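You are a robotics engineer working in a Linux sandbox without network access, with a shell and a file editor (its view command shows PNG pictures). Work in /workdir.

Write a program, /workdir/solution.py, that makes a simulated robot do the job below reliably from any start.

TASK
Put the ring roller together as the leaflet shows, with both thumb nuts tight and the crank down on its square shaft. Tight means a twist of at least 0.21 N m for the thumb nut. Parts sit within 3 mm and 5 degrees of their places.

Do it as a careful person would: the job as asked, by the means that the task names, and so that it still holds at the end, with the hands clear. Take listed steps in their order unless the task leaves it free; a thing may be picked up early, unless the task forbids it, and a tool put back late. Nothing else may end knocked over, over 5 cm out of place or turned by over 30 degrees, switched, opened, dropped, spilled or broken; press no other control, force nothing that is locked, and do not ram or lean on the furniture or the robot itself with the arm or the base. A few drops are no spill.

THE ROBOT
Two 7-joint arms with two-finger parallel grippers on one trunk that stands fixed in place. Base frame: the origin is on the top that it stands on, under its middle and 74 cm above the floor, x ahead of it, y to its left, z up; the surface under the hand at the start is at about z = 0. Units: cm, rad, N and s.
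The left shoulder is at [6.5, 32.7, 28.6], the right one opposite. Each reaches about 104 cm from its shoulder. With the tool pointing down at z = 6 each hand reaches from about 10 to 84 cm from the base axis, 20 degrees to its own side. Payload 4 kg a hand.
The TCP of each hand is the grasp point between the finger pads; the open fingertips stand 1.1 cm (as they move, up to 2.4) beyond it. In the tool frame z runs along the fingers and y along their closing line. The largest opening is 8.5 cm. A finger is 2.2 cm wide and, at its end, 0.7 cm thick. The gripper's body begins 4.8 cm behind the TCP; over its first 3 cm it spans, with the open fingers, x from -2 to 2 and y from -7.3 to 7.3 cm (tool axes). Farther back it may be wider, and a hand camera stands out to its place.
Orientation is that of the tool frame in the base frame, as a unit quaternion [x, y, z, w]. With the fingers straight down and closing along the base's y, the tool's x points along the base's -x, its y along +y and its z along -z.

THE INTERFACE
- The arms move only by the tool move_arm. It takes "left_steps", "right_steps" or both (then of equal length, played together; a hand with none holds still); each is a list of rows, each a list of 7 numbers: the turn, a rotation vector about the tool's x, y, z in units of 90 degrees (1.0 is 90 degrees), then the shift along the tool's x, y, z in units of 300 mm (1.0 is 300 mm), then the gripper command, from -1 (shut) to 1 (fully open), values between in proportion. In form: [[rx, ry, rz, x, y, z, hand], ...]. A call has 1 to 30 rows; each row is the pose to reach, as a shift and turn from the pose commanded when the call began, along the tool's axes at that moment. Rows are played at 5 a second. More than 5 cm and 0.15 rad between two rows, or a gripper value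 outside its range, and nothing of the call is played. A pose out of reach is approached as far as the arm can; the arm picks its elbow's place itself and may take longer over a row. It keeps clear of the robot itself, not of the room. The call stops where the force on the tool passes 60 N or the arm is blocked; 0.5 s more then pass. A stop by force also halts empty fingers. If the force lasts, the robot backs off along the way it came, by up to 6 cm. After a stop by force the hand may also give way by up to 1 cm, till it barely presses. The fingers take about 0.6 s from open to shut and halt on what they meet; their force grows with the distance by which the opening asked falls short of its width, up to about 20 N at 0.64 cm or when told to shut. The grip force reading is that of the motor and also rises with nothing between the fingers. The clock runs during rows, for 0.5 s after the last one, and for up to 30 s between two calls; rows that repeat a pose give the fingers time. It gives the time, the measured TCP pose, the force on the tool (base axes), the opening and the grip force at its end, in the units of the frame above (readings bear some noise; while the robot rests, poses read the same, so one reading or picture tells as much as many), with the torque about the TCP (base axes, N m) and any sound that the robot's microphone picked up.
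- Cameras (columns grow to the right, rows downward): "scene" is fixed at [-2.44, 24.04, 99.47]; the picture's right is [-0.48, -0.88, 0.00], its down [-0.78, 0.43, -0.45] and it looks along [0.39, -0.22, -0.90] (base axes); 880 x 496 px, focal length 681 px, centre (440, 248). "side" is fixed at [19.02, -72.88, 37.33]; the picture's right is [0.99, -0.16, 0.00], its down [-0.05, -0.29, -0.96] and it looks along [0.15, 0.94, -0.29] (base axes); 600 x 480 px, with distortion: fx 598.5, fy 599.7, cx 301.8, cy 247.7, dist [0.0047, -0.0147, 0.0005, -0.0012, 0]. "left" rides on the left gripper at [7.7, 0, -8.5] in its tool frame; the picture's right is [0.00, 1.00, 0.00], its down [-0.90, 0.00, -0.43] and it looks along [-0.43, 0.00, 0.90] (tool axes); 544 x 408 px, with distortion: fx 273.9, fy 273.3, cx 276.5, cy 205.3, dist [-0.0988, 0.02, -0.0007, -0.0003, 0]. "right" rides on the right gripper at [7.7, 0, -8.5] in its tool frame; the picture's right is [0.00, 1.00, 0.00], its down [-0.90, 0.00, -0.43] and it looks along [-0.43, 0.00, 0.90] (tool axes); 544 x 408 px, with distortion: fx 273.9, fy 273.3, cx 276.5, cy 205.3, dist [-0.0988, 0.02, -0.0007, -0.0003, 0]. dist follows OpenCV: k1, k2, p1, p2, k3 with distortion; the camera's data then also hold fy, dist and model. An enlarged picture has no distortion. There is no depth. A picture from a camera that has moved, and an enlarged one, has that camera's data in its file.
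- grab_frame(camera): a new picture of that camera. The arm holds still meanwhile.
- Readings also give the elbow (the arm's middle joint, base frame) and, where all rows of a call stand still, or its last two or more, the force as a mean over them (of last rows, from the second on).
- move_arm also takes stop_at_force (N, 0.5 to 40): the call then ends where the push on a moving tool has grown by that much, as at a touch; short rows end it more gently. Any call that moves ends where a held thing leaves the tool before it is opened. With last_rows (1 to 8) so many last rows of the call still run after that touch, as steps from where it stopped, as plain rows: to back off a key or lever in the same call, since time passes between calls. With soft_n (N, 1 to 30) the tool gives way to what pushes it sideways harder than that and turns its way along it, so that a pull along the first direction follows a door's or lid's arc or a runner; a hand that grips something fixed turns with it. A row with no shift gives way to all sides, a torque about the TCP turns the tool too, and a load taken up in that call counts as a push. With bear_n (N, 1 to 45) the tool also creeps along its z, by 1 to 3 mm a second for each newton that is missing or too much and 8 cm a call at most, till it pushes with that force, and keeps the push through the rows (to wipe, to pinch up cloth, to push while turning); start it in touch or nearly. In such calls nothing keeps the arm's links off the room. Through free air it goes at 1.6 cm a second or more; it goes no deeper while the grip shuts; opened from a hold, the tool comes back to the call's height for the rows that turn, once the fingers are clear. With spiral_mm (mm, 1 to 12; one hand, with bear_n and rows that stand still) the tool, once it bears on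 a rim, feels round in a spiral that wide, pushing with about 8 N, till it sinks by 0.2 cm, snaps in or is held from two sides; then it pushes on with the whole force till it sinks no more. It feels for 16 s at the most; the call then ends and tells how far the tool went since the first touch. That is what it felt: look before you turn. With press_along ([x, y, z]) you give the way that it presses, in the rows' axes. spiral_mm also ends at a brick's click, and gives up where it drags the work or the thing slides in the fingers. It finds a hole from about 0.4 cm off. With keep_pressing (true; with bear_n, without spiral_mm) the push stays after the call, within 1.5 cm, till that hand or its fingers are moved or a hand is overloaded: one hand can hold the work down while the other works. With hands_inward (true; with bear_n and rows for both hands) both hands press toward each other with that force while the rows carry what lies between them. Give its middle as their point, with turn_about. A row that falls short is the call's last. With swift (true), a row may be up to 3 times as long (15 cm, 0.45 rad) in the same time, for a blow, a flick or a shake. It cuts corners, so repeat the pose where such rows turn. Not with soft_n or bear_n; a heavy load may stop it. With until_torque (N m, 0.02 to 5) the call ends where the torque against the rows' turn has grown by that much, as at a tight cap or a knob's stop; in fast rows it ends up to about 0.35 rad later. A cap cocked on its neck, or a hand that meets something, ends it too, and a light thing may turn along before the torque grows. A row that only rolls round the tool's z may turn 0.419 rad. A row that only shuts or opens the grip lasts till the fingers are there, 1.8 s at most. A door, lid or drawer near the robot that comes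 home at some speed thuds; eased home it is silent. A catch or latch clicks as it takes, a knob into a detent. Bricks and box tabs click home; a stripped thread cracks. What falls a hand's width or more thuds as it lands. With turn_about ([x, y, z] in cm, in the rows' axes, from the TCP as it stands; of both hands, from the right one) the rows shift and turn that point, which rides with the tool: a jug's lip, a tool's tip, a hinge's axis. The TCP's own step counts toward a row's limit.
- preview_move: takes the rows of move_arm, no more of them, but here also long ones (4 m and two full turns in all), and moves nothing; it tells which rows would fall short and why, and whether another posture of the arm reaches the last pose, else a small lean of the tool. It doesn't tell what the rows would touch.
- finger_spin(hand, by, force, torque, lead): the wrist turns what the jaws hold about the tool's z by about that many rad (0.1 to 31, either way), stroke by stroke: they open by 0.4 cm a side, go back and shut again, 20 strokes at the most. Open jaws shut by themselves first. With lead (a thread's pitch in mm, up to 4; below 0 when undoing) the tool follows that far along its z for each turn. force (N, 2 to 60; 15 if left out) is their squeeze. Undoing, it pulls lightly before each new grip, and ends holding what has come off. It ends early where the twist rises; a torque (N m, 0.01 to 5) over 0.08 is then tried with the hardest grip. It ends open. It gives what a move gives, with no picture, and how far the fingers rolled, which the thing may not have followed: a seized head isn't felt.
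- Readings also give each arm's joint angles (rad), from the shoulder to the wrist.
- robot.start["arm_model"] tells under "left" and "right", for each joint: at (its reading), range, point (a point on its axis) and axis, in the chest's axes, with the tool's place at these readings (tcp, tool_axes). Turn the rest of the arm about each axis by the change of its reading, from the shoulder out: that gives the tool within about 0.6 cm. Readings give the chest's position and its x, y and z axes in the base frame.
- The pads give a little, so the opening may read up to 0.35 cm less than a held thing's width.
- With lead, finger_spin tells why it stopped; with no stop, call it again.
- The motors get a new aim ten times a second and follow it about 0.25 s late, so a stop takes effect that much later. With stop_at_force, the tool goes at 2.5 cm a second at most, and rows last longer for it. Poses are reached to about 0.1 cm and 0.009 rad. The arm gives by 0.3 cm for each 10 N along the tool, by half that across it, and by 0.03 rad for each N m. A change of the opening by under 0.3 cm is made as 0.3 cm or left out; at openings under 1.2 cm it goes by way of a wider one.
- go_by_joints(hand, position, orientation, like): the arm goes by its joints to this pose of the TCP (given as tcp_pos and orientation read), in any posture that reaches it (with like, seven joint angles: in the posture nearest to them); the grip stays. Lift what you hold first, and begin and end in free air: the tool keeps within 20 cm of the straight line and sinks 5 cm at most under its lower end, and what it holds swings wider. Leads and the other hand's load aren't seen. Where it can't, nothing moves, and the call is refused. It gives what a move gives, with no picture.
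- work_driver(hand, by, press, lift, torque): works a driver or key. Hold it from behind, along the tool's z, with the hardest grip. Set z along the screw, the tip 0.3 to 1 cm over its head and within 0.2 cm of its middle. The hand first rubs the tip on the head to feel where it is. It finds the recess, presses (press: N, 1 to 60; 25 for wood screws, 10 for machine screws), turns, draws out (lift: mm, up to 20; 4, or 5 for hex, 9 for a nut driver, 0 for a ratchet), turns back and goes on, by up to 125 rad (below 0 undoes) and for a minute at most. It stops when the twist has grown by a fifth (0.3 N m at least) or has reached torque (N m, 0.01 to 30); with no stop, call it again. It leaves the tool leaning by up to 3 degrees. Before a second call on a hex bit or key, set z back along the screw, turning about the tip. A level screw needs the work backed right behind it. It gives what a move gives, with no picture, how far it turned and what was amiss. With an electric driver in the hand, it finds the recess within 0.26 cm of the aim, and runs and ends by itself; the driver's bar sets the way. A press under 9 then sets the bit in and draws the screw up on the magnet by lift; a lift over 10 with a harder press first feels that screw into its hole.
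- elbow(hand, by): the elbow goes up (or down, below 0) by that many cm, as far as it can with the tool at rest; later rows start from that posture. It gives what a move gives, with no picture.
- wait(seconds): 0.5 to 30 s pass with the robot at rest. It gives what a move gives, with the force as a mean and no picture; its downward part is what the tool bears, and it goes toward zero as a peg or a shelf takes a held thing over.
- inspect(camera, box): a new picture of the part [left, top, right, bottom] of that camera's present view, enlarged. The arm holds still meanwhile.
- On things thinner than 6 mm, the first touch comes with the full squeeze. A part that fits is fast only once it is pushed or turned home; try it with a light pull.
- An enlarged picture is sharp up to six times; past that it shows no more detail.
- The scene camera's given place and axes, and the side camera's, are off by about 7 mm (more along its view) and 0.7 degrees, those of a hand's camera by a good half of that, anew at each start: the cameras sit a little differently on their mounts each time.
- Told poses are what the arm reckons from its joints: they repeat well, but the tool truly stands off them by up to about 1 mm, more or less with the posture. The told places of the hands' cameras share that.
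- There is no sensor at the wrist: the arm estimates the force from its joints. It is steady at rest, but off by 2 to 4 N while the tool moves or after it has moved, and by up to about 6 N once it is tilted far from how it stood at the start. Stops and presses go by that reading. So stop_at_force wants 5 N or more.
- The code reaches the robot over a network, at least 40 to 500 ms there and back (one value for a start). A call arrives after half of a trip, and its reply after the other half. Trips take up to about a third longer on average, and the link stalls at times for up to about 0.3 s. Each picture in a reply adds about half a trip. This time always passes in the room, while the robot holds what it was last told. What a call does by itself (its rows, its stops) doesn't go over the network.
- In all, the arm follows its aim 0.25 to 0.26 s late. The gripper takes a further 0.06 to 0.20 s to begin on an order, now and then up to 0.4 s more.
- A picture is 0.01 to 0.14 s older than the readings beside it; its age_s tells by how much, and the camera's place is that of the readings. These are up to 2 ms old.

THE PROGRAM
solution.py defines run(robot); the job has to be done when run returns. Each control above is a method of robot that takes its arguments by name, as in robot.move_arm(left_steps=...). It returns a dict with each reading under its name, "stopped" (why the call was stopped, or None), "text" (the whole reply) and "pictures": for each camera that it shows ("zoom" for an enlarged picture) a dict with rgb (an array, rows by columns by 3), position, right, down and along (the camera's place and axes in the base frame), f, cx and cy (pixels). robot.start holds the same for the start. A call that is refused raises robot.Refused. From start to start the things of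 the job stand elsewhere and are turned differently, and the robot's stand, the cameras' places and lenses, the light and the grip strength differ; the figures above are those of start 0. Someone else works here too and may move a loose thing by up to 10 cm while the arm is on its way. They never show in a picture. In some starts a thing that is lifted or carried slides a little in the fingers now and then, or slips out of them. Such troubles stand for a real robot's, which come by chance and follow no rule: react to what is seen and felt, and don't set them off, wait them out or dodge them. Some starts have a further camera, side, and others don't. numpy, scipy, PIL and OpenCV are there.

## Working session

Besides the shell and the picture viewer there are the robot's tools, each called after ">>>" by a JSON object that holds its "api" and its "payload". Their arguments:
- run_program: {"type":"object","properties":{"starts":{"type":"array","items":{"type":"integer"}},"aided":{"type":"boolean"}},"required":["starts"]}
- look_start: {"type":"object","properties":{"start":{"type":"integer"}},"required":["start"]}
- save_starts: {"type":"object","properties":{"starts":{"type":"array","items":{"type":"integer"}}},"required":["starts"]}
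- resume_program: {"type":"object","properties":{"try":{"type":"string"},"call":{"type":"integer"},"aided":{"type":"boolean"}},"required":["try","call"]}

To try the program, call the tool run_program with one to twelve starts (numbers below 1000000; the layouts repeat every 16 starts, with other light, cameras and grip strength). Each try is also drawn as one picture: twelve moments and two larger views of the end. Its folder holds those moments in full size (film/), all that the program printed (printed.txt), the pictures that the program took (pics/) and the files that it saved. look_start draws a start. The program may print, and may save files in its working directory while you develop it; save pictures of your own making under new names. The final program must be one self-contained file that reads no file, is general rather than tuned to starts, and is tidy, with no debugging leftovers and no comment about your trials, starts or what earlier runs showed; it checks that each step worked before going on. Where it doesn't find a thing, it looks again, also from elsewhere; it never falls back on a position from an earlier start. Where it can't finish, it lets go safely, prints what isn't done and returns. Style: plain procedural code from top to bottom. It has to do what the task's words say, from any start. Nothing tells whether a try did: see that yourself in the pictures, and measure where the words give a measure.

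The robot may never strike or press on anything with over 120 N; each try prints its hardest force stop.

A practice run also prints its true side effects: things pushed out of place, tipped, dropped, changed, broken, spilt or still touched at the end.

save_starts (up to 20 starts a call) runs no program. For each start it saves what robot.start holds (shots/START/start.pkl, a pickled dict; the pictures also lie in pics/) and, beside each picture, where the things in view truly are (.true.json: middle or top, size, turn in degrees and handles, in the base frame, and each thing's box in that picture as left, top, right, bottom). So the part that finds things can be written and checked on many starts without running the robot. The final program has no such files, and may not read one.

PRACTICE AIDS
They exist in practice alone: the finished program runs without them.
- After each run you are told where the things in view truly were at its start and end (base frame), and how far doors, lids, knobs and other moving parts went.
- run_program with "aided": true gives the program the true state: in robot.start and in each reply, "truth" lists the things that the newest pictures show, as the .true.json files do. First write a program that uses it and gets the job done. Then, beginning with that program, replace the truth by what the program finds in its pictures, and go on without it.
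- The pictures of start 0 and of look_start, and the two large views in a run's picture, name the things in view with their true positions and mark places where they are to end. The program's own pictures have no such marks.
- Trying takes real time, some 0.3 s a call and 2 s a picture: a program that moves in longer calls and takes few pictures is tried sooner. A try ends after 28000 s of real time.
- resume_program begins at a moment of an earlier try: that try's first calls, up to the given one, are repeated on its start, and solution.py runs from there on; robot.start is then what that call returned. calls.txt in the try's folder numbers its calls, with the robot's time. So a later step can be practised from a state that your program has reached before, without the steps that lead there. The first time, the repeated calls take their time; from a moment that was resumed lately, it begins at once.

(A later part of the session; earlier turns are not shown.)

```bash
cd /workdir && ls -la . src dev runs && wc -l src/*.py
```

```text
.:
total 104
drwxr-xr-x  9 agent agent  4096 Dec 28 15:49 .
drwxr-xr-x 22 root  root   4096 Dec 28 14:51 ..
drwxr-xr-x  3 agent agent  4096 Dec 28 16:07 dev
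-rw-r--r--  1 agent agent   822 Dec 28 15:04 mont.py
drwxr-xr-x  2 agent agent  4096 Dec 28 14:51 pics
drwxr-xr-x 11 agent agent  4096 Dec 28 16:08 runs
drwxr-xr-x 44 agent agent  4096 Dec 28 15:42 shots
-rw-r--r--  1 agent agent 54566 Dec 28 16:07 solution.py
drwxr-xr-x  2 agent agent  4096 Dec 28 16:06 src
drwxr-xr-x  3 agent agent  4096 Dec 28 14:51 start0
-rw-r--r--  1 agent agent   769 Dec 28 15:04 truth_table.py
drwxr-xr-x  2 agent agent  4096 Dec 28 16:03 v

dev:
total 140
drwxr-xr-x 3 agent agent  4096 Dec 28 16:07 .
drwxr-xr-x 9 agent agent  4096 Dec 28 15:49 ..
drwxr-xr-x 2 agent agent  4096 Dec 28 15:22 __pycache__
-rwxr-xr-x 1 agent agent   266 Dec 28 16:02 build.sh
-rw-r--r-- 1 agent agent  1522 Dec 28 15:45 cls.py
-rw-r--r-- 1 agent agent  2235 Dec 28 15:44 colstat.py
-rw-r--r-- 1 agent agent  5182 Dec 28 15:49 dims.py
-rw-r--r-- 1 agent agent   988 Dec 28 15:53 dims1.py
-rw-r--r-- 1 agent agent  1609 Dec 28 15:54 dims2.py
-rw-r--r-- 1 agent agent  1520 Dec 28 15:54 dims3.py
-rw-r--r-- 1 agent agent  1389 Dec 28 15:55 dims4.py
-rw-r--r-- 1 agent agent  3479 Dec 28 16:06 hook.py
-rw-r--r-- 1 agent agent   772 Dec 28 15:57 leaf.py
-rw-r--r-- 1 agent agent  1024 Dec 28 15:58 leaf2.py
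-rw-r--r-- 1 agent agent 50775 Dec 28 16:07 lib.py
-rw-r--r-- 1 agent agent  4635 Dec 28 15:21 m0.py
-rw-r--r-- 1 agent agent   994 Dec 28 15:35 rect.py
-rw-r--r-- 1 agent agent   947 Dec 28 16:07 t_dry.py
-rw-r--r-- 1 agent agent   674 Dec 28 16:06 t_scene.py
-rw-r--r-- 1 agent agent  2358 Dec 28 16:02 tools.py
-rw-r--r-- 1 agent agent   312 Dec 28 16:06 x_survey.py

runs:
total 44
drwxr-xr-x 11 agent agent 4096 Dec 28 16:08 .
drwxr-xr-x  9 agent agent 4096 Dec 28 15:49 ..
drwxr-xr-x  3 agent agent 4096 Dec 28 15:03 002_start1
drwxr-xr-x  4 agent agent 4096 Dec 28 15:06 003_start10
drwxr-xr-x  4 agent agent 4096 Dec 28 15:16 005_start10
drwxr-xr-x  4 agent agent 4096 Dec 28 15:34 006_start0
drwxr-xr-x  4 agent agent 4096 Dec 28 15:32 006_start13
drwxr-xr-x  4 agent agent 4096 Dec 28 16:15 008_start1
drwxr-xr-x  4 agent agent 4096 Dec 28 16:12 008_start12
drwxr-xr-x  4 agent agent 4096 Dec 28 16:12 008_start14
drwxr-xr-x  4 agent agent 4096 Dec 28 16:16 008_start5

src:
total 80
drwxr-xr-x 2 agent agent 4096 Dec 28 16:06 .
drwxr-xr-x 9 agent agent 4096 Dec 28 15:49 ..
-rw-r--r-- 1 agent agent  646 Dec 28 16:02 00_header.py
-rw-r--r-- 1 agent agent 1112 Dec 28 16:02 10_frames.py
-rw-r--r-- 1 agent agent 2819 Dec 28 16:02 20_shapes.py
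-rw-r--r-- 1 agent agent 4404 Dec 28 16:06 21_things.py
-rw-r--r-- 1 agent agent 2354 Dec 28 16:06 22_robot.py
-rw-r--r-- 1 agent agent 5789 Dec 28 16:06 30_views.py
-rw-r--r-- 1 agent agent 9966 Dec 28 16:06 40_fit.py
-rw-r--r-- 1 agent agent 7671 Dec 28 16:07 50_find.py
-rw-r--r-- 1 agent agent 6841 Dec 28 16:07 60_motion.py
-rw-r--r-- 1 agent agent 9173 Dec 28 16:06 70_survey.py
   18 src/00_header.py
   45 src/10_frames.py
   57 src/20_shapes.py
   69 src/21_things.py
   57 src/22_robot.py
  109 src/30_views.py
  181 src/40_fit.py
  136 src/50_find.py
  138 src/60_motion.py
  187 src/70_survey.py
  997 total
```

```bash
cd /workdir && cat src/00_header.py src/10_frames.py src/20_shapes.py src/21_things.py src/22_robot.py
```

```text
"""Puts the ring roller together: bushes, grooved rollers, drive roller, bridge, thumb nuts and crank.

Lengths are in cm, and a place is a 4 x 4 pose in the base frame. Every thing has a model made of convex
pieces, which is laid over the pictures to measure it and drawn into a height map to keep clear of it.
All that is known about the room and the robot is kept in one dict, called world.
"""
from itertools import product

import cv2
import numpy as np
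from numpy.linalg import inv, norm
from scipy.optimize import least_squares
from scipy.spatial import ConvexHull
from scipy.spatial.transform import Rotation

HANDS = ("left", "right")


# ---------------------------------------------------------------- poses

def pose(position=(0, 0, 0), rotation=np.eye(3)):
    matrix = np.eye(4)
    matrix[:3, :3], matrix[:3, 3] = rotation, position
    return matrix


def turn(axis, degrees):
    return twist(np.r_[np.eye(3)["xyz".index(axis)] * np.radians(degrees), 0, 0, 0])


def twist(vector):
    """The pose given by a rotation vector followed by a shift."""
    return pose(vector[3:], cv2.Rodrigues(np.array(vector[:3], float))[0])


def untwist(matrix):
    return np.r_[Rotation.from_matrix(matrix[:3, :3]).as_rotvec(), matrix[:3, 3]]


def raised(matrix, height):
    return pose((0, 0, height)) @ matrix


def carried(matrix, points):
    return np.asarray(points) @ matrix[:3, :3].T + matrix[:3, 3]


def heading(matrix):
    return np.degrees(np.arctan2(matrix[1, 0], matrix[0, 0]))


def tilt(matrix):
    return np.degrees(np.arccos(np.clip(matrix[2, 2], -1, 1)))


def ramp(value, low, high):
    return np.clip((value - low) / (high - low), 0, 1)


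def unit(vectors):
    return vectors / (norm(vectors, axis=-1, keepdims=True) + 1e-12)


# ---------------------------------------------------------------- shapes

PAINTS = ("green", "steel", "dark", "bronze", "yellow", "red", "wood", "hole")


def edge_marks(start, end, first_normal, second_normal, spacing):
    """Points along an edge: place, direction, the normals of both faces, and the length each stands for."""
    length = norm(end - start)
    count = max(1, round(length / spacing))
    return [np.r_[start + (end - start) * (k + 0.5) / count, (end - start) / length, first_normal, second_normal,
                  length / count] for k in range(count)]


def solid(paint, corners, spacing=0.3):
    """A convex piece of a thing."""
    hull = ConvexHull(corners)
    normals = hull.equations[:, :3]
    marks = []
    for face, neighbours in enumerate(hull.neighbors):
        for corner, other in enumerate(neighbours):
            if other > face and normals[face] @ normals[other] < 0.9999:
                ends = hull.points[np.delete(hull.simplices[face], corner)]
                marks += edge_marks(*ends, normals[face], normals[other], spacing)
    middle = hull.points.mean(0)
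    return dict(paint=paint, corners=hull.points[hull.vertices], marks=np.array(marks), middle=middle,
                radius=norm(hull.points - middle, axis=1).max(), planes=np.unique(hull.equations.round(5), axis=0))


def ring(radius, z, x=0.0, y=0.0, sides=32):
    """A level polygon whose mean radius is the given one; four sides give a square of that half width."""
    angles = (np.arange(sides) + 0.5) * 2 * np.pi / sides
    radius *= np.sqrt(2) if sides == 4 else 2 / (1 + np.cos(np.pi / sides))
    return np.c_[x + radius * np.cos(angles), y + radius * np.sin(angles), np.full(sides, z)]


def lathe(paint, profile, x=0.0, y=0.0, sides=32):
    return solid(paint, np.vstack([ring(radius, z, x, y, sides) for radius, z in profile]))


def block(paint, xs, ys, zs, spacing=0.3):
    return solid(paint, list(product(xs, ys, zs)), spacing)


def model(solids, holes=()):
    """A thing's shape: convex pieces, and the rims of its holes as (corners, 1 if it opens upward else -1)."""
    marks = [piece["marks"] for piece in solids]
    for corners, side in holes:
        facing = np.array([0.0, 0.0, side])
        marks.append(np.vstack([edge_marks(a, b, facing, facing, 0.2)
                                for a, b in zip(corners, np.roll(corners, 1, axis=0))]))
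    paints = [PAINTS.index(piece["paint"]) for piece in solids] + [PAINTS.index("hole")] * len(holes)
    corners = np.vstack([piece["corners"] for piece in solids])
    middle = (corners.min(0) + corners.max(0)) / 2
    return dict(solids=solids, holes=holes, marks=np.vstack(marks), corners=corners, middle=middle,
                paints=np.repeat(paints, [len(m) for m in marks]), radius=norm(corners - middle, axis=1).max())


# ---------------------------------------------------------------- the things

PLATE_TOP = 1.8
POSTS = ((-3.0, 4.5), (-3.0, -4.5))
SHAFT = (3.4, 0.0)
BOLTS = tuple(product((-5.4, 5.4), (-9.4, 9.4)))
LEAFLET_LEAN = 0.49
ROUND_PARTS = ("bush", "roller", "drive", "nut")
PARTS = ROUND_PARTS + ("bridge", "crank")

SHAPES = dict(
    plate=model([block("green", (-7, 7), (-11, 11), (0, PLATE_TOP), 0.5)]
                + [lathe("steel", [(0.6, PLATE_TOP), (0.6, 6.15), (0.5, 6.3)], *at, 20) for at in POSTS]
                + [lathe("steel", [(0.5, 6.3), (0.5, 7.05), (0.4, 7.25)], *at, 20) for at in POSTS]
                + [lathe("steel", [(1.0, PLATE_TOP), (1.0, 1.95), (0.6, 2.35)], *at, 20) for at in BOLTS],
                [(ring(0.84, PLATE_TOP, *SHAFT), 1)]),
    bush=model([lathe("bronze", [(1.45, 0), (1.45, 0.3)]), lathe("bronze", [(1.0, 0.3), (1.0, 3.25), (0.88, 3.5)])],
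               [(ring(0.64, 3.5), 1), (ring(0.64, 0), -1)]),
    roller=model([lathe("steel", [(2.4, 0), (2.5, 0.1), (2.5, 0.6), (2.25, 0.68)]),
                  lathe("steel", [(2.25, 0.68), (2.25, 2.32)]),
                  lathe("steel", [(2.4, 3), (2.5, 2.9), (2.5, 2.4), (2.25, 2.32)])],
                 [(ring(1.04, 2.98), 1), (ring(1.04, 0.02), -1)]),
    drive=model([lathe("steel", [(0.65, 0), (0.8, 0.2), (0.8, 1.5)]), lathe("steel", [(1.2, 1.5), (1.2, 1.8)]),
                 lathe("dark", [(2.4, 1.8), (2.5, 1.9), (2.5, 4.7), (2.4, 4.8)]),
                 lathe("steel", [(0.8, 4.8), (0.8, 6.05)]),
                 lathe("steel", [(0.55, 6.05), (0.55, 8.55), (0.39, 8.9)], sides=4)]),
    bridge=model([block("yellow", (-1.5, 1.5), (-6.2, 6.2), (0, 1)), block("yellow", (1.45, 8.2), (-1.6, 1.6), (0, 1))],
                 [(ring(radius, z, x, y), 2 * z - 1) for z in (0, 1)
                  for radius, x, y in ((0.66, 0, 4.5), (0.66, 0, -4.5), (0.86, 6.4, 0))]),
    nut=model([lathe("bronze", [(0.9, 0), (0.9, 0.4)]),
               lathe("bronze", [(1.44, 0.4), (1.5, 0.46), (1.5, 1.44), (1.44, 1.5)])],
              [(ring(0.53, 1.49), 1), (ring(0.53, 0.01), -1)]),
    crank=model([lathe("red", [(1.4, 0), (1.4, 3.2)]), block("red", (1, 11), (-0.87, 0.87), (2.42, 3.18)),
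                 lathe("dark", [(0.57, 3.18), (1.12, 5.1), (1.15, 7.4), (0.86, 7.8)], 10.05)],
                [(ring(0.585, 3.2, sides=4), 1), (ring(0.585, 0, sides=4), -1)]),
    crank_rest=model([block("wood", (-7.5, 7.5), (-2.6, 2.6), (0, 1.2)), block("wood", (4.3, 6.7), (-2, 2), (1.2, 3.6)),
                      lathe("wood", [(0.38, 1.2), (0.38, 2.8)], -4.55, sides=12)]),
    roller_rest=model([block("wood", (-3.6, 3.6), (-3.6, 3.6), (0, 2.2))], [(ring(0.85, 2.2), 1)]),
    leaflet=model([solid("steel", [(x, y, z) for y in (-21.5, 21.5)
                                   for x, z in ((front, 0), (front, 1.9 * front), (front + 2, 1.9 * front + 3.8), (19.3, 0))], 9)
                   for front in range(0, 14, 2)]))


def resting(name, rotation):
    """The pose of a thing that lies on the table, turned like that, with its middle over the origin."""
    shape = SHAPES[name]
    middle = carried(rotation, shape["middle"])
    return pose((-middle[0], -middle[1], -carried(rotation, shape["corners"])[:, 2].min())) @ rotation


def describe(name, paint, count, stances, spins=(0,)):
    """Stances are (rotation, degrees of heading after which it looks alike); spins are look-alike turns about z."""
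    return dict(name=name, shape=SHAPES[name], paint=paint, count=count, spins=spins,
                stances=[(resting(name, rotation), period) for rotation, period in stances])


KINDS = {kind["name"]: kind for kind in (
    describe("plate", "green", 1, [(pose(), 180)], (0, 180)),
    describe("crank", "red", 1, [(turn("y", 14), 360), (pose(), 360), (turn("x", 91), 360), (turn("x", -91), 360),
                                 (turn("y", 153), 360)]),
    describe("bridge", "yellow", 1, [(pose(), 360)]),
    describe("crank_rest", "wood", 1, [(pose(), 180)], (0, 180)),
    describe("roller_rest", "wood", 1, [(pose(), 90)]),
    describe("bush", "bronze", 2, [(pose(), 1), (turn("y", 98.7), 360), (turn("y", 180), 1)]),
    describe("nut", "bronze", 2, [(pose(), 1), (turn("y", 90), 360), (turn("y", 180), 1)]),
    describe("drive", "grey", 1, [(pose(), 1), (turn("y", 90), 360), (turn("y", 46), 360)], (0, 22, 45, 67)),
    describe("roller", "grey", 2, [(pose(), 1), (turn("y", 90), 180)]))}


# ---------------------------------------------------------------- the robot's own shape

UPPER_ARM, FOREARM, WRIST = 42.08, 31.44, 30.95
OPEN = 8.5


def fingertip(width):
    """How far the fingertips stand beyond the TCP at this opening."""
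    return np.sqrt(5.7 ** 2 - (width / 2 - 0.6) ** 2) - 3.28


def finger_boxes(width):
    half, tip = width / 2, fingertip(width)
    one = [((-1.1, 1.1), (half, half + 0.7), (tip - 3.7, tip)),
           ((-0.8, 0.8), (half, half + 1.25), (tip - 3.7, tip - 0.6)),
           ((-1.35, 1.35), (half + 0.3, half + 3.0), (tip - 5.5, tip - 3.7))]
    return one + [(xs, (-ys[1], -ys[0]), zs) for xs, ys, zs in one]


def body_boxes(width):
    span = 5.9 + 0.16 * width
    return [((-2, 2), (-4, 4), (-7.8, -4.7)), ((-2, 2), (-span, span), (-9.5, fingertip(width) - 7)),
            ((-5.4, 3.8), (-3.8, 3.8), (-13, -7.8)), ((3.8, 9.8), (-1.6, 1.6), (-12, -8.1)),
            ((-4.6, 7.8), (-4.6, 4.6), (-17, -13)), ((-4.6, 4.6), (-4.6, 4.6), (-35, -17))]


def box_points(boxes, spacing):
    """Points on the faces of these boxes."""
    clouds = []
    for box in boxes:
        grid = np.array(list(product(*(np.linspace(low, high, int((high - low) / spacing) + 2) for low, high in box))))
        clouds.append(grid[((grid == grid.min(0)) | (grid == grid.max(0))).any(1)])
    return np.vstack(clouds)


def tool_place(world, hand):
    reading = world["reading"]
    return pose(reading[hand + "_tcp_pos"], Rotation.from_quat(reading[hand + "_orientation"]).as_matrix())


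def opening(world, hand):
    return world["reading"][hand + "_gripper_width"]


def robot_balls(world, camera):
    """Balls (x, y, z, radius) that fill the robot, but for the hand that carries this camera."""
    limbs = [((0, 0, 0), (0, 0, 20), 4.5)]
    for hand in HANDS:
        shoulder, tool = world["shoulder"][hand], tool_place(world, hand)
        elbow, wrist = world["reading"][hand + "_elbow"], carried(tool, (0, 0, -WRIST))
        limbs += [(shoulder * (1, 1, 0.1), shoulder, 5.0), (shoulder, elbow, 6.0)]
        if hand != camera:
            limbs += [(elbow, wrist, 6.0), (wrist, carried(tool, (0, 0, -2)), 6.0),
                      (carried(tool, (4, 0, -15)), carried(tool, (8, 0, -10)), 4.5)]
    return np.vstack([np.c_[np.linspace(start, end, 12), np.full(12, radius)] for start, end, radius in limbs])
```

```bash
cd /workdir && cat src/30_views.py src/40_fit.py src/50_find.py
```

```text
# ---------------------------------------------------------------- pictures

def camera_place(picture):
    axes = Rotation.from_matrix(np.c_[picture["right"], picture["down"], picture["along"]]).as_matrix()
    return pose(picture["position"], axes)


def project(view, points):
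    local = (points - view["place"][:3, 3]) @ view["place"][:3, :3]
    return view["centre"] + view["f"] * local[..., :2] / np.maximum(local[..., 2:], 0.5)


def depth(view, points):
    return (points - view["place"][:3, 3]) @ view["place"][:3, 2]


def on_level(view, pixel, height):
    """The point at this height that the pixel shows."""
    eye, ray = view["place"][:3, 3], view["place"][:3, :3] @ np.r_[(pixel - view["centre"]) / view["f"], 1]
    return eye + ray * (height - eye[2]) / min(ray[2], -0.05)


def pick_pixels(image, pixels, outside=0):
    columns, rows = np.floor(pixels).astype(int).T
    inside = (columns >= 0) & (columns < image.shape[1]) & (rows >= 0) & (rows < image.shape[0])
    return np.where(inside, image[rows * inside, columns * inside], outside).T


def fill_hull(image, pixels, value):
    hull = cv2.convexHull((np.clip(pixels - 0.5, -20000, 20000) * 16).astype(np.int32))
    cv2.fillConvexPoly(image, hull, value, cv2.LINE_8, 4)


def grown(image, radius):
    size = 2 * round(radius) + 1
    return cv2.dilate(image, cv2.getStructuringElement(cv2.MORPH_ELLIPSE, (size, size)))


def painted(view, shape, place):
    """The thing drawn as this view would show it: one more than the number of the paint, or 0 beside it."""
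    labels = np.zeros(view["size"][::-1], np.uint8)
    eye = carried(inv(place), view["place"][:3, 3])
    for piece in sorted(shape["solids"], key=lambda piece: norm(piece["middle"] - eye) + 3 * piece["radius"])[::-1]:
        corners = carried(place, piece["corners"])
        if depth(view, corners).max() > 1:
            fill_hull(labels, project(view, corners), PAINTS.index(piece["paint"]) + 1)
    for corners, side in shape["holes"]:
        if side * (eye[2] - corners[0, 2]) > 0:
            fill_hull(labels, project(view, carried(place, corners)), len(PAINTS))
    return labels


def paint_maps(colour):
    """How well each pixel matches each paint, from its colour against that of the table."""
    redder, greener, lighter = np.moveaxis(colour, 2, 0)
    warmer = 0.45 * redder + 0.89 * greener
    green = ramp(0.4 * np.minimum(greener, 0) - redder, 0.08, 0.24)
    red = ramp(redder - 0.6 * np.maximum(greener, 0), 0.2, 0.5)
    rich, gold = ramp(greener, 0.28, 0.5), ramp(greener - 4 * redder, -0.15, 0.15)
    grey, black = ramp(-warmer, 0.04, 0.11), ramp(-lighter, 0.9, 1.3) * ramp(warmer, 0.08, -0.02)
    steel = grey * ramp(lighter, -1.3, -0.9) * (1 - green)
    dark = np.maximum(grey * ramp(-lighter, -0.1, 0.4), black) * (1 - green)
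    return dict(green=green, red=red, yellow=rich * gold * (1 - green), bronze=rich * (1 - gold) * (1 - red),
                wood=ramp(warmer, 0.07, 0.15) * ramp(redder, 0.04, 0.1) * (1 - rich) * (1 - red),
                steel=steel, dark=dark, grey=np.maximum(steel, dark))


def make_view(world, camera, picture):
    """A picture with its camera's true place, its paints, and masks of what the robot hides in it."""
    rgb = cv2.GaussianBlur(picture["rgb"].astype(np.float32), (0, 0), 0.8)
    told = camera_place(picture)
    view = dict(told=told, place=told @ world["mount_error"][camera], f=picture["f"], size=rgb.shape[1::-1],
                centre=np.array([picture["cx"], picture["cy"]]), blind=np.zeros(rgb.shape[:2], np.uint8), fingers=[],
                tones=np.dstack([-2 * np.diff(rgb, axis=2), rgb.mean(2)]))
    for *middle, radius in robot_balls(world, camera):
        if depth(view, np.array(middle)) > radius:
            ball = middle + radius * np.vstack([ring(1, 0, sides=8)[:, order] for order in ([0, 1, 2], [2, 0, 1], [1, 2, 0])])
            fill_hull(view["blind"], project(view, ball), 1)
    view["covered"] = view["blind"].copy()
    if camera in HANDS:
        width = opening(world, camera)
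        fingers = model([block("dark", *box, 9) for box in finger_boxes(width) + body_boxes(width)[:2]])
        view["fingers"] = [dict(shape=fingers, place=tool_place(world, camera))]
        view["covered"] |= grown(painted(view, fingers, tool_place(world, camera)), view["f"] / 50).astype(bool)
    logs = np.log(rgb + 4)
    colour = np.dstack([-np.diff(logs, axis=2), logs.mean(2)])
    if camera not in world["table_colour"]:
        table = project(view, np.array(list(product(range(12, 50), range(-55, 56), [0]))))
        columns, rows = table[pick_pixels(view["covered"], table, 1) == 0].astype(int).T
        world["table_colour"][camera] = np.median(colour[rows, columns] if len(rows) > 200 else np.vstack(colour), axis=0)
    view["paints"] = paint_maps(colour - world["table_colour"][camera])
    return view


def look(world, camera, target=None, radius=None):
    """A new view from this camera: all it sees, or an enlarged one of the ball round the target."""
    start = world["robot"].start["pictures"][camera]
    size = np.array(start["rgb"].shape[1::-1])
    low, high = np.zeros(2), size
    if target is not None:
        told = tool_place(world, camera) @ world["mount"][camera] if camera in HANDS else camera_place(start)
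        lens = dict(place=told @ world["mount_error"][camera], f=start["f"], centre=np.array([start["cx"], start["cy"]]))
        share = np.clip(2 * radius * start["f"] / max(depth(lens, target), 1) / size[1], 0.17, 1)
        low = np.clip(project(lens, target) - share * size / 2, 0, (1 - share) * size)
        high = low + share * size
    reply = world["robot"].inspect(camera=camera, box=[int(value) for value in (*low, *high)])
    return make_view(world, camera, reply["pictures"]["zoom"])


# ---------------------------------------------------------------- laying a model over a picture

FINE = (("edge", 0.25), ("edge", 0.17), ("edge", 0.11), ("edge", 0.07), ("edge", 0.04))
ROUGH = (("paint", 1.2), ("paint", 0.9), ("paint", 0.6), ("paint", 0.4)) + FINE[1:]
ON_LEVEL = (0.015, 0.015, 0.3, 2, 2, 0.1)
ANY_WAY = (0.3, 0.3, 0.3, 2, 2, 1.5)


def hidden(shape, points, eye):
    """Which points the shape hides from the eye, all in the shape's frame."""
    result = np.zeros(len(points), bool)
    rays = eye - points
    for piece in shape["solids"]:
        near = norm(np.cross(piece["middle"] - points, rays), axis=1) < piece["radius"] * norm(rays, axis=1)
        normals, offsets = piece["planes"][:, :3].T, piece["planes"][:, 3]
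        slopes = rays[near] @ normals
        crossings = -(points[near] @ normals + offsets + 0.015) / np.where(np.abs(slopes) < 1e-9, 1e-9, slopes)
        result[near] |= np.where(slopes < 0, crossings, 0).max(1) < np.where(slopes >= 0, crossings, 1).min(1)
    return result


def visible_marks(view, shape, place, others):
    """The points on a thing's edges that this view would show, and their share of those on its near side."""
    eye = carried(inv(place), view["place"][:3, 3])
    marks = shape["marks"]
    sight = unit(eye - marks[:, :3])
    first, second = (sight * marks[:, 6:9]).sum(1), (sight * marks[:, 9:12]).sum(1)
    outline = (first > 0) != (second > 0)
    hole = shape["paints"] == PAINTS.index("hole")
    crease = (np.minimum(first, second) > 0.1) & (((marks[:, 6:9] * marks[:, 9:12]).sum(1) < 0.87) | hole)
    chosen = np.flatnonzero(outline | crease)
    chosen = chosen[~hidden(shape, marks[chosen, :3], eye)]
    whole = marks[chosen, 12].sum()
    points = carried(place, marks[chosen, :3])
    shown = (pick_pixels(view["blind"], project(view, points), 1) == 0) & (depth(view, points) > 1)
    for other in view["fingers"] + others:
        back = inv(other["place"])
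        shown[shown] = ~hidden(other["shape"], carried(back, points[shown]), carried(back, view["place"][:3, 3]))
    chosen, points = chosen[shown], points[shown]
    pixels = project(view, points)
    along = project(view, points + 0.01 * marks[chosen, 3:6] @ place[:3, :3].T) - pixels
    outward = project(view, points + 0.01 * (marks[chosen, 6:9] + marks[chosen, 9:12]) @ place[:3, :3].T) - pixels
    normals = unit(along[:, ::-1] * (1, -1))
    normals *= np.where((normals * outward).sum(1, keepdims=True) < 0, -1, 1)
    scale = view["f"] / max(depth(view, carried(place, shape["middle"])), 1)
    return dict(points=points, pixels=pixels, normals=normals, scale=scale, paints=shape["paints"][chosen],
                lengths=marks[chosen, 12] * norm(along, axis=1) * 100 / scale, outline=outline[chosen],
                hole=hole[chosen], share=marks[chosen, 12].sum() / max(whole, 1e-6))


def across(image, marks, steps, aside=0.0):
    """The image's values along each mark's normal."""
    normals = marks["normals"]
    pixels = (marks["pixels"] + aside * normals[:, ::-1] * (1, -1))[:, None] + steps[:, None] * normals[:, None]
    return cv2.remap(image, (pixels - 0.5).astype(np.float32), None, cv2.INTER_LINEAR, borderMode=cv2.BORDER_REPLICATE)


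def edge_offsets(view, marks, reach):
    """How many pixels beside each mark the picture has its edge, and how clear that edge is."""
    steps = np.arange(-int(2.5 * reach) - 2, int(2.5 * reach) + 3)
    tones = np.mean([across(view["tones"], marks, steps, aside) for aside in (-1.5, 0, 1.5)], axis=0)
    slope = norm(np.gradient(tones, axis=1), axis=2) / (tones[..., 2].mean(1, keepdims=True) + 20)
    before, at, after = slope[:, :-2], slope[:, 1:-1], slope[:, 2:]
    clear = ((at >= before) & (at > after)) * at ** 2 / (at ** 2 + 0.03 ** 2)
    best = np.arange(len(at)), (clear * np.exp(-0.5 * (steps[1:-1] / reach) ** 2)).argmax(1)
    between = 0.5 * (before[best] - after[best]) / (before[best] - 2 * at[best] + after[best] - 1e-9)
    return steps[1:-1][best[1]] + np.clip(between, -0.5, 0.5), clear[best]


def paint_offsets(view, marks, reach, labels, unknown):
    """How many pixels of its paint the picture has too many at each mark of the outline."""
    steps = np.linspace(-reach, reach, 21)
    drawn = across(labels.astype(np.float32), marks, steps)
    known = (across(unknown, marks, steps) == 0) & (drawn % 1 == 0)
    offsets = np.zeros(len(drawn))
    for paint in set(marks["paints"][marks["outline"]]):
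        seen = across(view["paints"][PAINTS[paint]], marks, steps)
        excess = (seen - (drawn == paint + 1)) * known * np.isin(drawn, (0, paint + 1))
        offsets[marks["paints"] == paint] = excess.sum(1)[marks["paints"] == paint] * reach / 10
    return offsets, (marks["outline"] & (drawn[:, 13] != marks["paints"] + 1)) * known.mean(1)


def in_line(view, shape, place, others):
    """Those of the others that may overlap the thing in this view."""
    def cone(shape, place):
        ray = carried(place, shape["middle"]) - view["place"][:3, 3]
        return unit(ray), np.arcsin(min((shape["radius"] + 1) / norm(ray), 1))

    ray, half = cone(shape, place)
    cones = [cone(other["shape"], other["place"]) for other in others]
    return [other for other, (its_ray, its_half) in zip(others, cones) if ray @ its_ray > np.cos(half + its_half)]


def unknown_pixels(view, others, shape):
    """Where the robot or another thing could hide this shape or pass for it; the plate's green cannot."""
    unknown = view["covered"].copy()
    for other in others:
        labels = painted(view, other["shape"], other["place"])
        unknown |= labels > (other["shape"] is SHAPES["plate"] and shape is not SHAPES["plate"])
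    return unknown


def fit(view, shape, place, spread, stages, others=(), axes=np.eye(3)):
    """The place near the given one at which the model matches the view best.

    The spread says how far it may turn about, and shift along, each of the axes.
    """
    start, others = place, in_line(view, shape, place, others)
    to_axes = np.kron(np.eye(2), axes.T) / np.array(spread)[:, None]
    stiffness = to_axes.T @ to_axes
    unknown = unknown_pixels(view, others, shape) if stages[0][0] == "paint" else None
    for cue, reach in stages:
        marks = visible_marks(view, shape, place, others)
        if len(marks["points"]) < 10:
            break
        reach = max(reach * marks["scale"], 1.2)
        if cue == "paint":
            offsets, weights = paint_offsets(view, marks, reach, painted(view, shape, place), unknown)
        else:
            offsets, weights = edge_offsets(view, marks, reach)
        middle = carried(place, shape["middle"])
        shifts = np.stack([((project(view, marks["points"] + 0.01 * axis) - marks["pixels"]) * marks["normals"]).sum(1)
                           for axis in np.eye(3)], axis=1) * 100
        slopes = np.c_[np.cross(marks["points"] - middle, shifts), shifts]
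        gone = np.r_[untwist(place @ inv(start))[:3], middle - carried(start, shape["middle"])]
        step = np.zeros(6)
        for _ in range(4):
            trust = 2 * weights * marks["lengths"] / (reach ** 2 + 3 * (offsets - slopes @ step) ** 2)
            step = np.linalg.solve(slopes.T @ (trust[:, None] * slopes) + stiffness,
                                   slopes.T @ (trust * offsets) - stiffness @ gone)
        place = pose(middle) @ twist(step) @ pose(-middle) @ place
    return place


def paint_match(view, shape, place, others):
    """How much more of the thing's main paint there is inside its outline than just outside."""
    labels = painted(view, shape, place)
    left, top, width, height = cv2.boundingRect(labels)
    if not width:
        return 0.0
    area = np.s_[max(top - 9, 0):top + height + 9, max(left - 9, 0):left + width + 9]
    labels, known = labels[area], unknown_pixels(view, others, shape)[area] == 0
    main = np.bincount(labels.ravel(), minlength=len(PAINTS) + 1)[1:-1].argmax()
    paint = view["paints"][PAINTS[main]][area]
    margin = min(0.5 * view["f"] / max(depth(view, place[:3, 3]), 1), 9)
    inside, beside = (labels == main + 1) & known, (grown(labels, margin) > 0) & (labels == 0) & known
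    return max(paint[inside].sum() / (inside.sum() + 1) - paint[beside].sum() / (beside.sum() + 1), 0)


def edge_match(view, shape, place, others):
    """How well the model's edges lie on the picture's (0 to 1), and how much of the thing is in sight."""
    marks = visible_marks(view, shape, place, others)
    if len(marks["points"]) < 10:
        return 0.0, 0.0
    reach = max(0.04 * marks["scale"], 0.8)
    offsets, clear = edge_offsets(view, marks, reach)
    weights = marks["lengths"] * (0.3 + 0.7 * marks["outline"] + 1.7 * marks["hole"])
    return np.average(np.sqrt(clear) * np.exp(-0.5 * (offsets / reach) ** 2), weights=weights), marks["share"]


def sighting(view, name, place, others):
    """What is kept about a thing: where it is, how well that matches the view, and how closely it was seen."""
    shape = SHAPES[name]
    others = in_line(view, shape, place, others)
    edges, share = edge_match(view, shape, place, others)
    return dict(kind=name, shape=shape, place=place, share=share, seated=False,
                quality=edges * paint_match(view, shape, place, others) ** 0.3,
                scale=view["f"] / max(depth(view, place[:3, 3]), 1))


def measure(view, name, place, spread, stages, others, axes=np.eye(3)):
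    """A sighting of the thing near this place, in whichever of its look-alike turns fits best."""
    shape, spins = SHAPES[name], KINDS[name]["spins"]
    others = in_line(view, shape, place, others)
    if len(spins) > 1:
        rough = fit(view, shape, place, spread, stages[:-2], others, axes)
        place = max((rough @ turn("z", spin) for spin in spins), key=lambda spun: edge_match(view, shape, spun, others)[0])
        stages = stages[-4:]
    return sighting(view, name, fit(view, shape, place, spread, stages, others, axes), others)


# ---------------------------------------------------------------- finding things

FOUND = 0.5
SMALL_PAINTS = ("red", "yellow", "wood", "bronze", "grey")


def window(view, low, size, shrink):
    """The camera that shows this part of the view, shrunk."""
    return dict(place=view["place"], f=view["f"] * shrink, centre=(view["centre"] - low) * shrink,
                size=tuple(np.maximum(np.round(size * shrink), 1).astype(int).tolist()))


def guesses(view, kind, stances, box, unknown, level):
    """The likeliest place of such a thing at a patch of its paint, with a score, for each way it may lie."""
    shape = kind["shape"]
    middle = on_level(view, box[:2] + box[2:] / 2, level + 1.5)
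    scale = view["f"] / depth(view, middle)
    reach = int(1.25 * shape["radius"] * scale + 0.7 * scale)
    shrink = min(1, 22 / reach + 1.2 / scale)
    low = box[:2] - reach
    area = window(view, low, box[2:] + 2 * reach, shrink)
    warp = np.c_[np.eye(2) * shrink, (0.5 - low) * shrink - 0.5]
    doubt = cv2.warpAffine(unknown.astype(np.float32), warp, area["size"], borderValue=1)
    paints = {piece["paint"] for piece in shape["solids"]}
    seen = {paint: cv2.warpAffine(view["paints"][paint], warp, area["size"]) * (1 - doubt)
            for paint in paints | {kind["paint"]}}
    found = []
    for stance, period in stances:
        for degrees in np.arange(0, period, 10 if shape["radius"] > 5 else 20):
            place = pose((*middle[:2], level)) @ turn("z", degrees) @ stance
            centre = carried(place, shape["middle"])
            labels = painted(window(view, project(view, centre) - reach, np.full(2, 2 * reach), shrink), shape, place)
            beside = ((grown(labels, max(0.6 * scale * shrink, 1)) > 0) & (labels == 0)).astype(np.float32)
            score = -0.8 * cv2.matchTemplate(seen[kind["paint"]], beside, cv2.TM_CCORR) / (beside.sum() + 1)
            for paint in sorted(paints):
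                inside = (labels == PAINTS.index(paint) + 1).astype(np.float32)
                score += (cv2.matchTemplate(seen[paint] + 0.4 * doubt, inside, cv2.TM_CCORR)
                          / (np.count_nonzero(labels % len(PAINTS)) + 1))
            _, best, _, corner = cv2.minMaxLoc(score)
            there = on_level(view, low + reach + np.array(corner) / shrink, centre[2])
            found.append((best, pose(there - centre) @ place))
    return found


def settle(view, name, place, others):
    """A sighting of such a thing near this place: lying as guessed or, if that fits better, any other way."""
    level = measure(view, name, place, ON_LEVEL, ROUGH, others)
    if name != "crank" and (name not in PARTS or not 0.2 < level["quality"] < 0.7):
        return level
    askew = measure(view, name, place, ANY_WAY, ROUGH, others)
    return askew if askew["quality"] > level["quality"] + 0.07 * (name != "crank") else level


def patches(view, paint, others):
    """Boxes (left, top, width, height) round the patches of this paint on the bench that no thing explains."""
    shape = min((kind["shape"] for kind in KINDS.values() if kind["paint"] == paint), key=lambda shape: shape["radius"])
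    mask = (view["paints"][paint] > 0.5) & (grown(unknown_pixels(view, others, shape), 3) == 0)
    mask = cv2.morphologyEx(mask.astype(np.uint8), cv2.MORPH_OPEN, np.ones((3, 3), np.uint8))
    found = []
    for stats in cv2.connectedComponentsWithStats(mask)[2][1:]:
        point = on_level(view, stats[:2] + stats[2:4] / 2, 1.5)
        area = stats[4] * (depth(view, point) / view["f"]) ** 2 / shape["radius"] ** 2
        if 0.2 < area < 7 and -10 < point[0] < 70 and abs(point[1]) < 80:
            found.append((area, stats[:4]))
    return [box for _, box in sorted(found, key=lambda patch: -patch[0])]


def explain(view, paint, box, others):
    """The best sighting of a thing of this paint at a patch, trying the usual stances before the others."""
    kinds = [kind for kind in KINDS.values() if kind["paint"] == paint]
    unknown = unknown_pixels(view, others, kinds[0]["shape"])
    point = on_level(view, box[:2] + box[2:] / 2, 3)
    level = PLATE_TOP * any(other["kind"] == "plate" and (np.abs(carried(inv(other["place"]), point)[:2]) < (7, 11)).all()
                            for other in others)
    best = dict(quality=0)
    for usual in (True, False):
        found = []
        for kind in kinds:
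            split = 4 if kind["name"] == "crank" else 1
            stances = kind["stances"][:split] if usual else kind["stances"][split:]
            found += [(score, kind["name"], place) for score, place in guesses(view, kind, stances, box, unknown, level)]
        tried = []
        for score, name, place in sorted(found, key=lambda guess: -guess[0]):
            if score < max(0.3, max(guess[0] for guess in found) - 0.25) or len(tried) == 4 or best["quality"] > 0.8:
                break
            if all(name != other or norm(untwist(inv(earlier) @ place)[:3]) > 0.6 for other, earlier in tried):
                tried.append((name, place))
                best = max(best, settle(view, name, place, others), key=lambda seen: seen["quality"])
        if best["quality"] > 0.66:
            break
    return best


def search(view, paints, known):
    """Sightings of things at the patches of these paints that no known thing explains."""
    found = []
    for paint in paints:
        tried = []
        while len(tried) < 6:
            boxes = [box for box in patches(view, paint, known + found)
                     if all(np.abs(box - earlier).max() > 4 for earlier in tried)]
            if not boxes:
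                break
            tried.append(boxes[0])
            seen = explain(view, paint, boxes[0], known + found)
            if seen["quality"] > FOUND and seen["share"] > 0.4:
                found.append(seen)
    return found


def find_leaflet(views):
    """The leaflet, by its three rows of three green pictures on pale paper, or None."""
    green = [(y + dy, up + du) for y, up in product((-13.3, 0, 13.3), (3.3, 11.6, 21.7))
             for dy, du in ((-3, 0), (3, 0.3), (-1.5, -1), (1, -0.7))]
    paper = list(product((-20, -6.7, 6.7, 20), (3, 8, 12, 17, 22))) + list(product((-13.3, 0, 13.3), (0.4, 18, 26)))
    points = np.array([(up * np.sin(LEAFLET_LEAN), y, up * np.cos(LEAFLET_LEAN) + 0.3) for y, up in green + paper])
    maps = []
    for view in views:
        lean = cv2.GaussianBlur(view["paints"]["green"], (0, 0), view["f"] / 150)
        pale = view["paints"]["steel"] * (1 - view["paints"]["dark"])
        maps.append([(image * (view["covered"] == 0)).astype(np.float32) for image in (lean - 0.2, 0.5 * pale - lean)])
    best, spans = np.array([25.0, 0, 0]), np.array([60.0, 70, 180])
    for steps in ((2.5, 2.5, 10), (0.7, 0.7, 2.5), (0.25, 0.25, 0.8)):
        xs, ys, angles = (np.arange(-span, span + step / 2, step) + at for at, span, step in zip(best, spans, steps))
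        shifts = np.array(list(product(xs, ys, [0])))
        scores = np.zeros((len(angles), len(shifts)))
        for (row, degrees), (view, images) in product(enumerate(angles), zip(views, maps)):
            pixels = project(view, shifts[:, None] + carried(turn("z", degrees), points))
            scores[row] += pick_pixels(images[0], pixels[:, :len(green)]).sum(1)
            scores[row] += pick_pixels(images[1], pixels[:, len(green):]).sum(1)
        row, column = np.unravel_index(scores.argmax(), scores.shape)
        best, spans = np.r_[shifts[column, :2], angles[row]], 1.5 * np.array(steps)
    return dict(kind="leaflet", shape=SHAPES["leaflet"], place=pose((*best[:2], 0)) @ turn("z", best[2]), seated=True,
                quality=scores.max())
```

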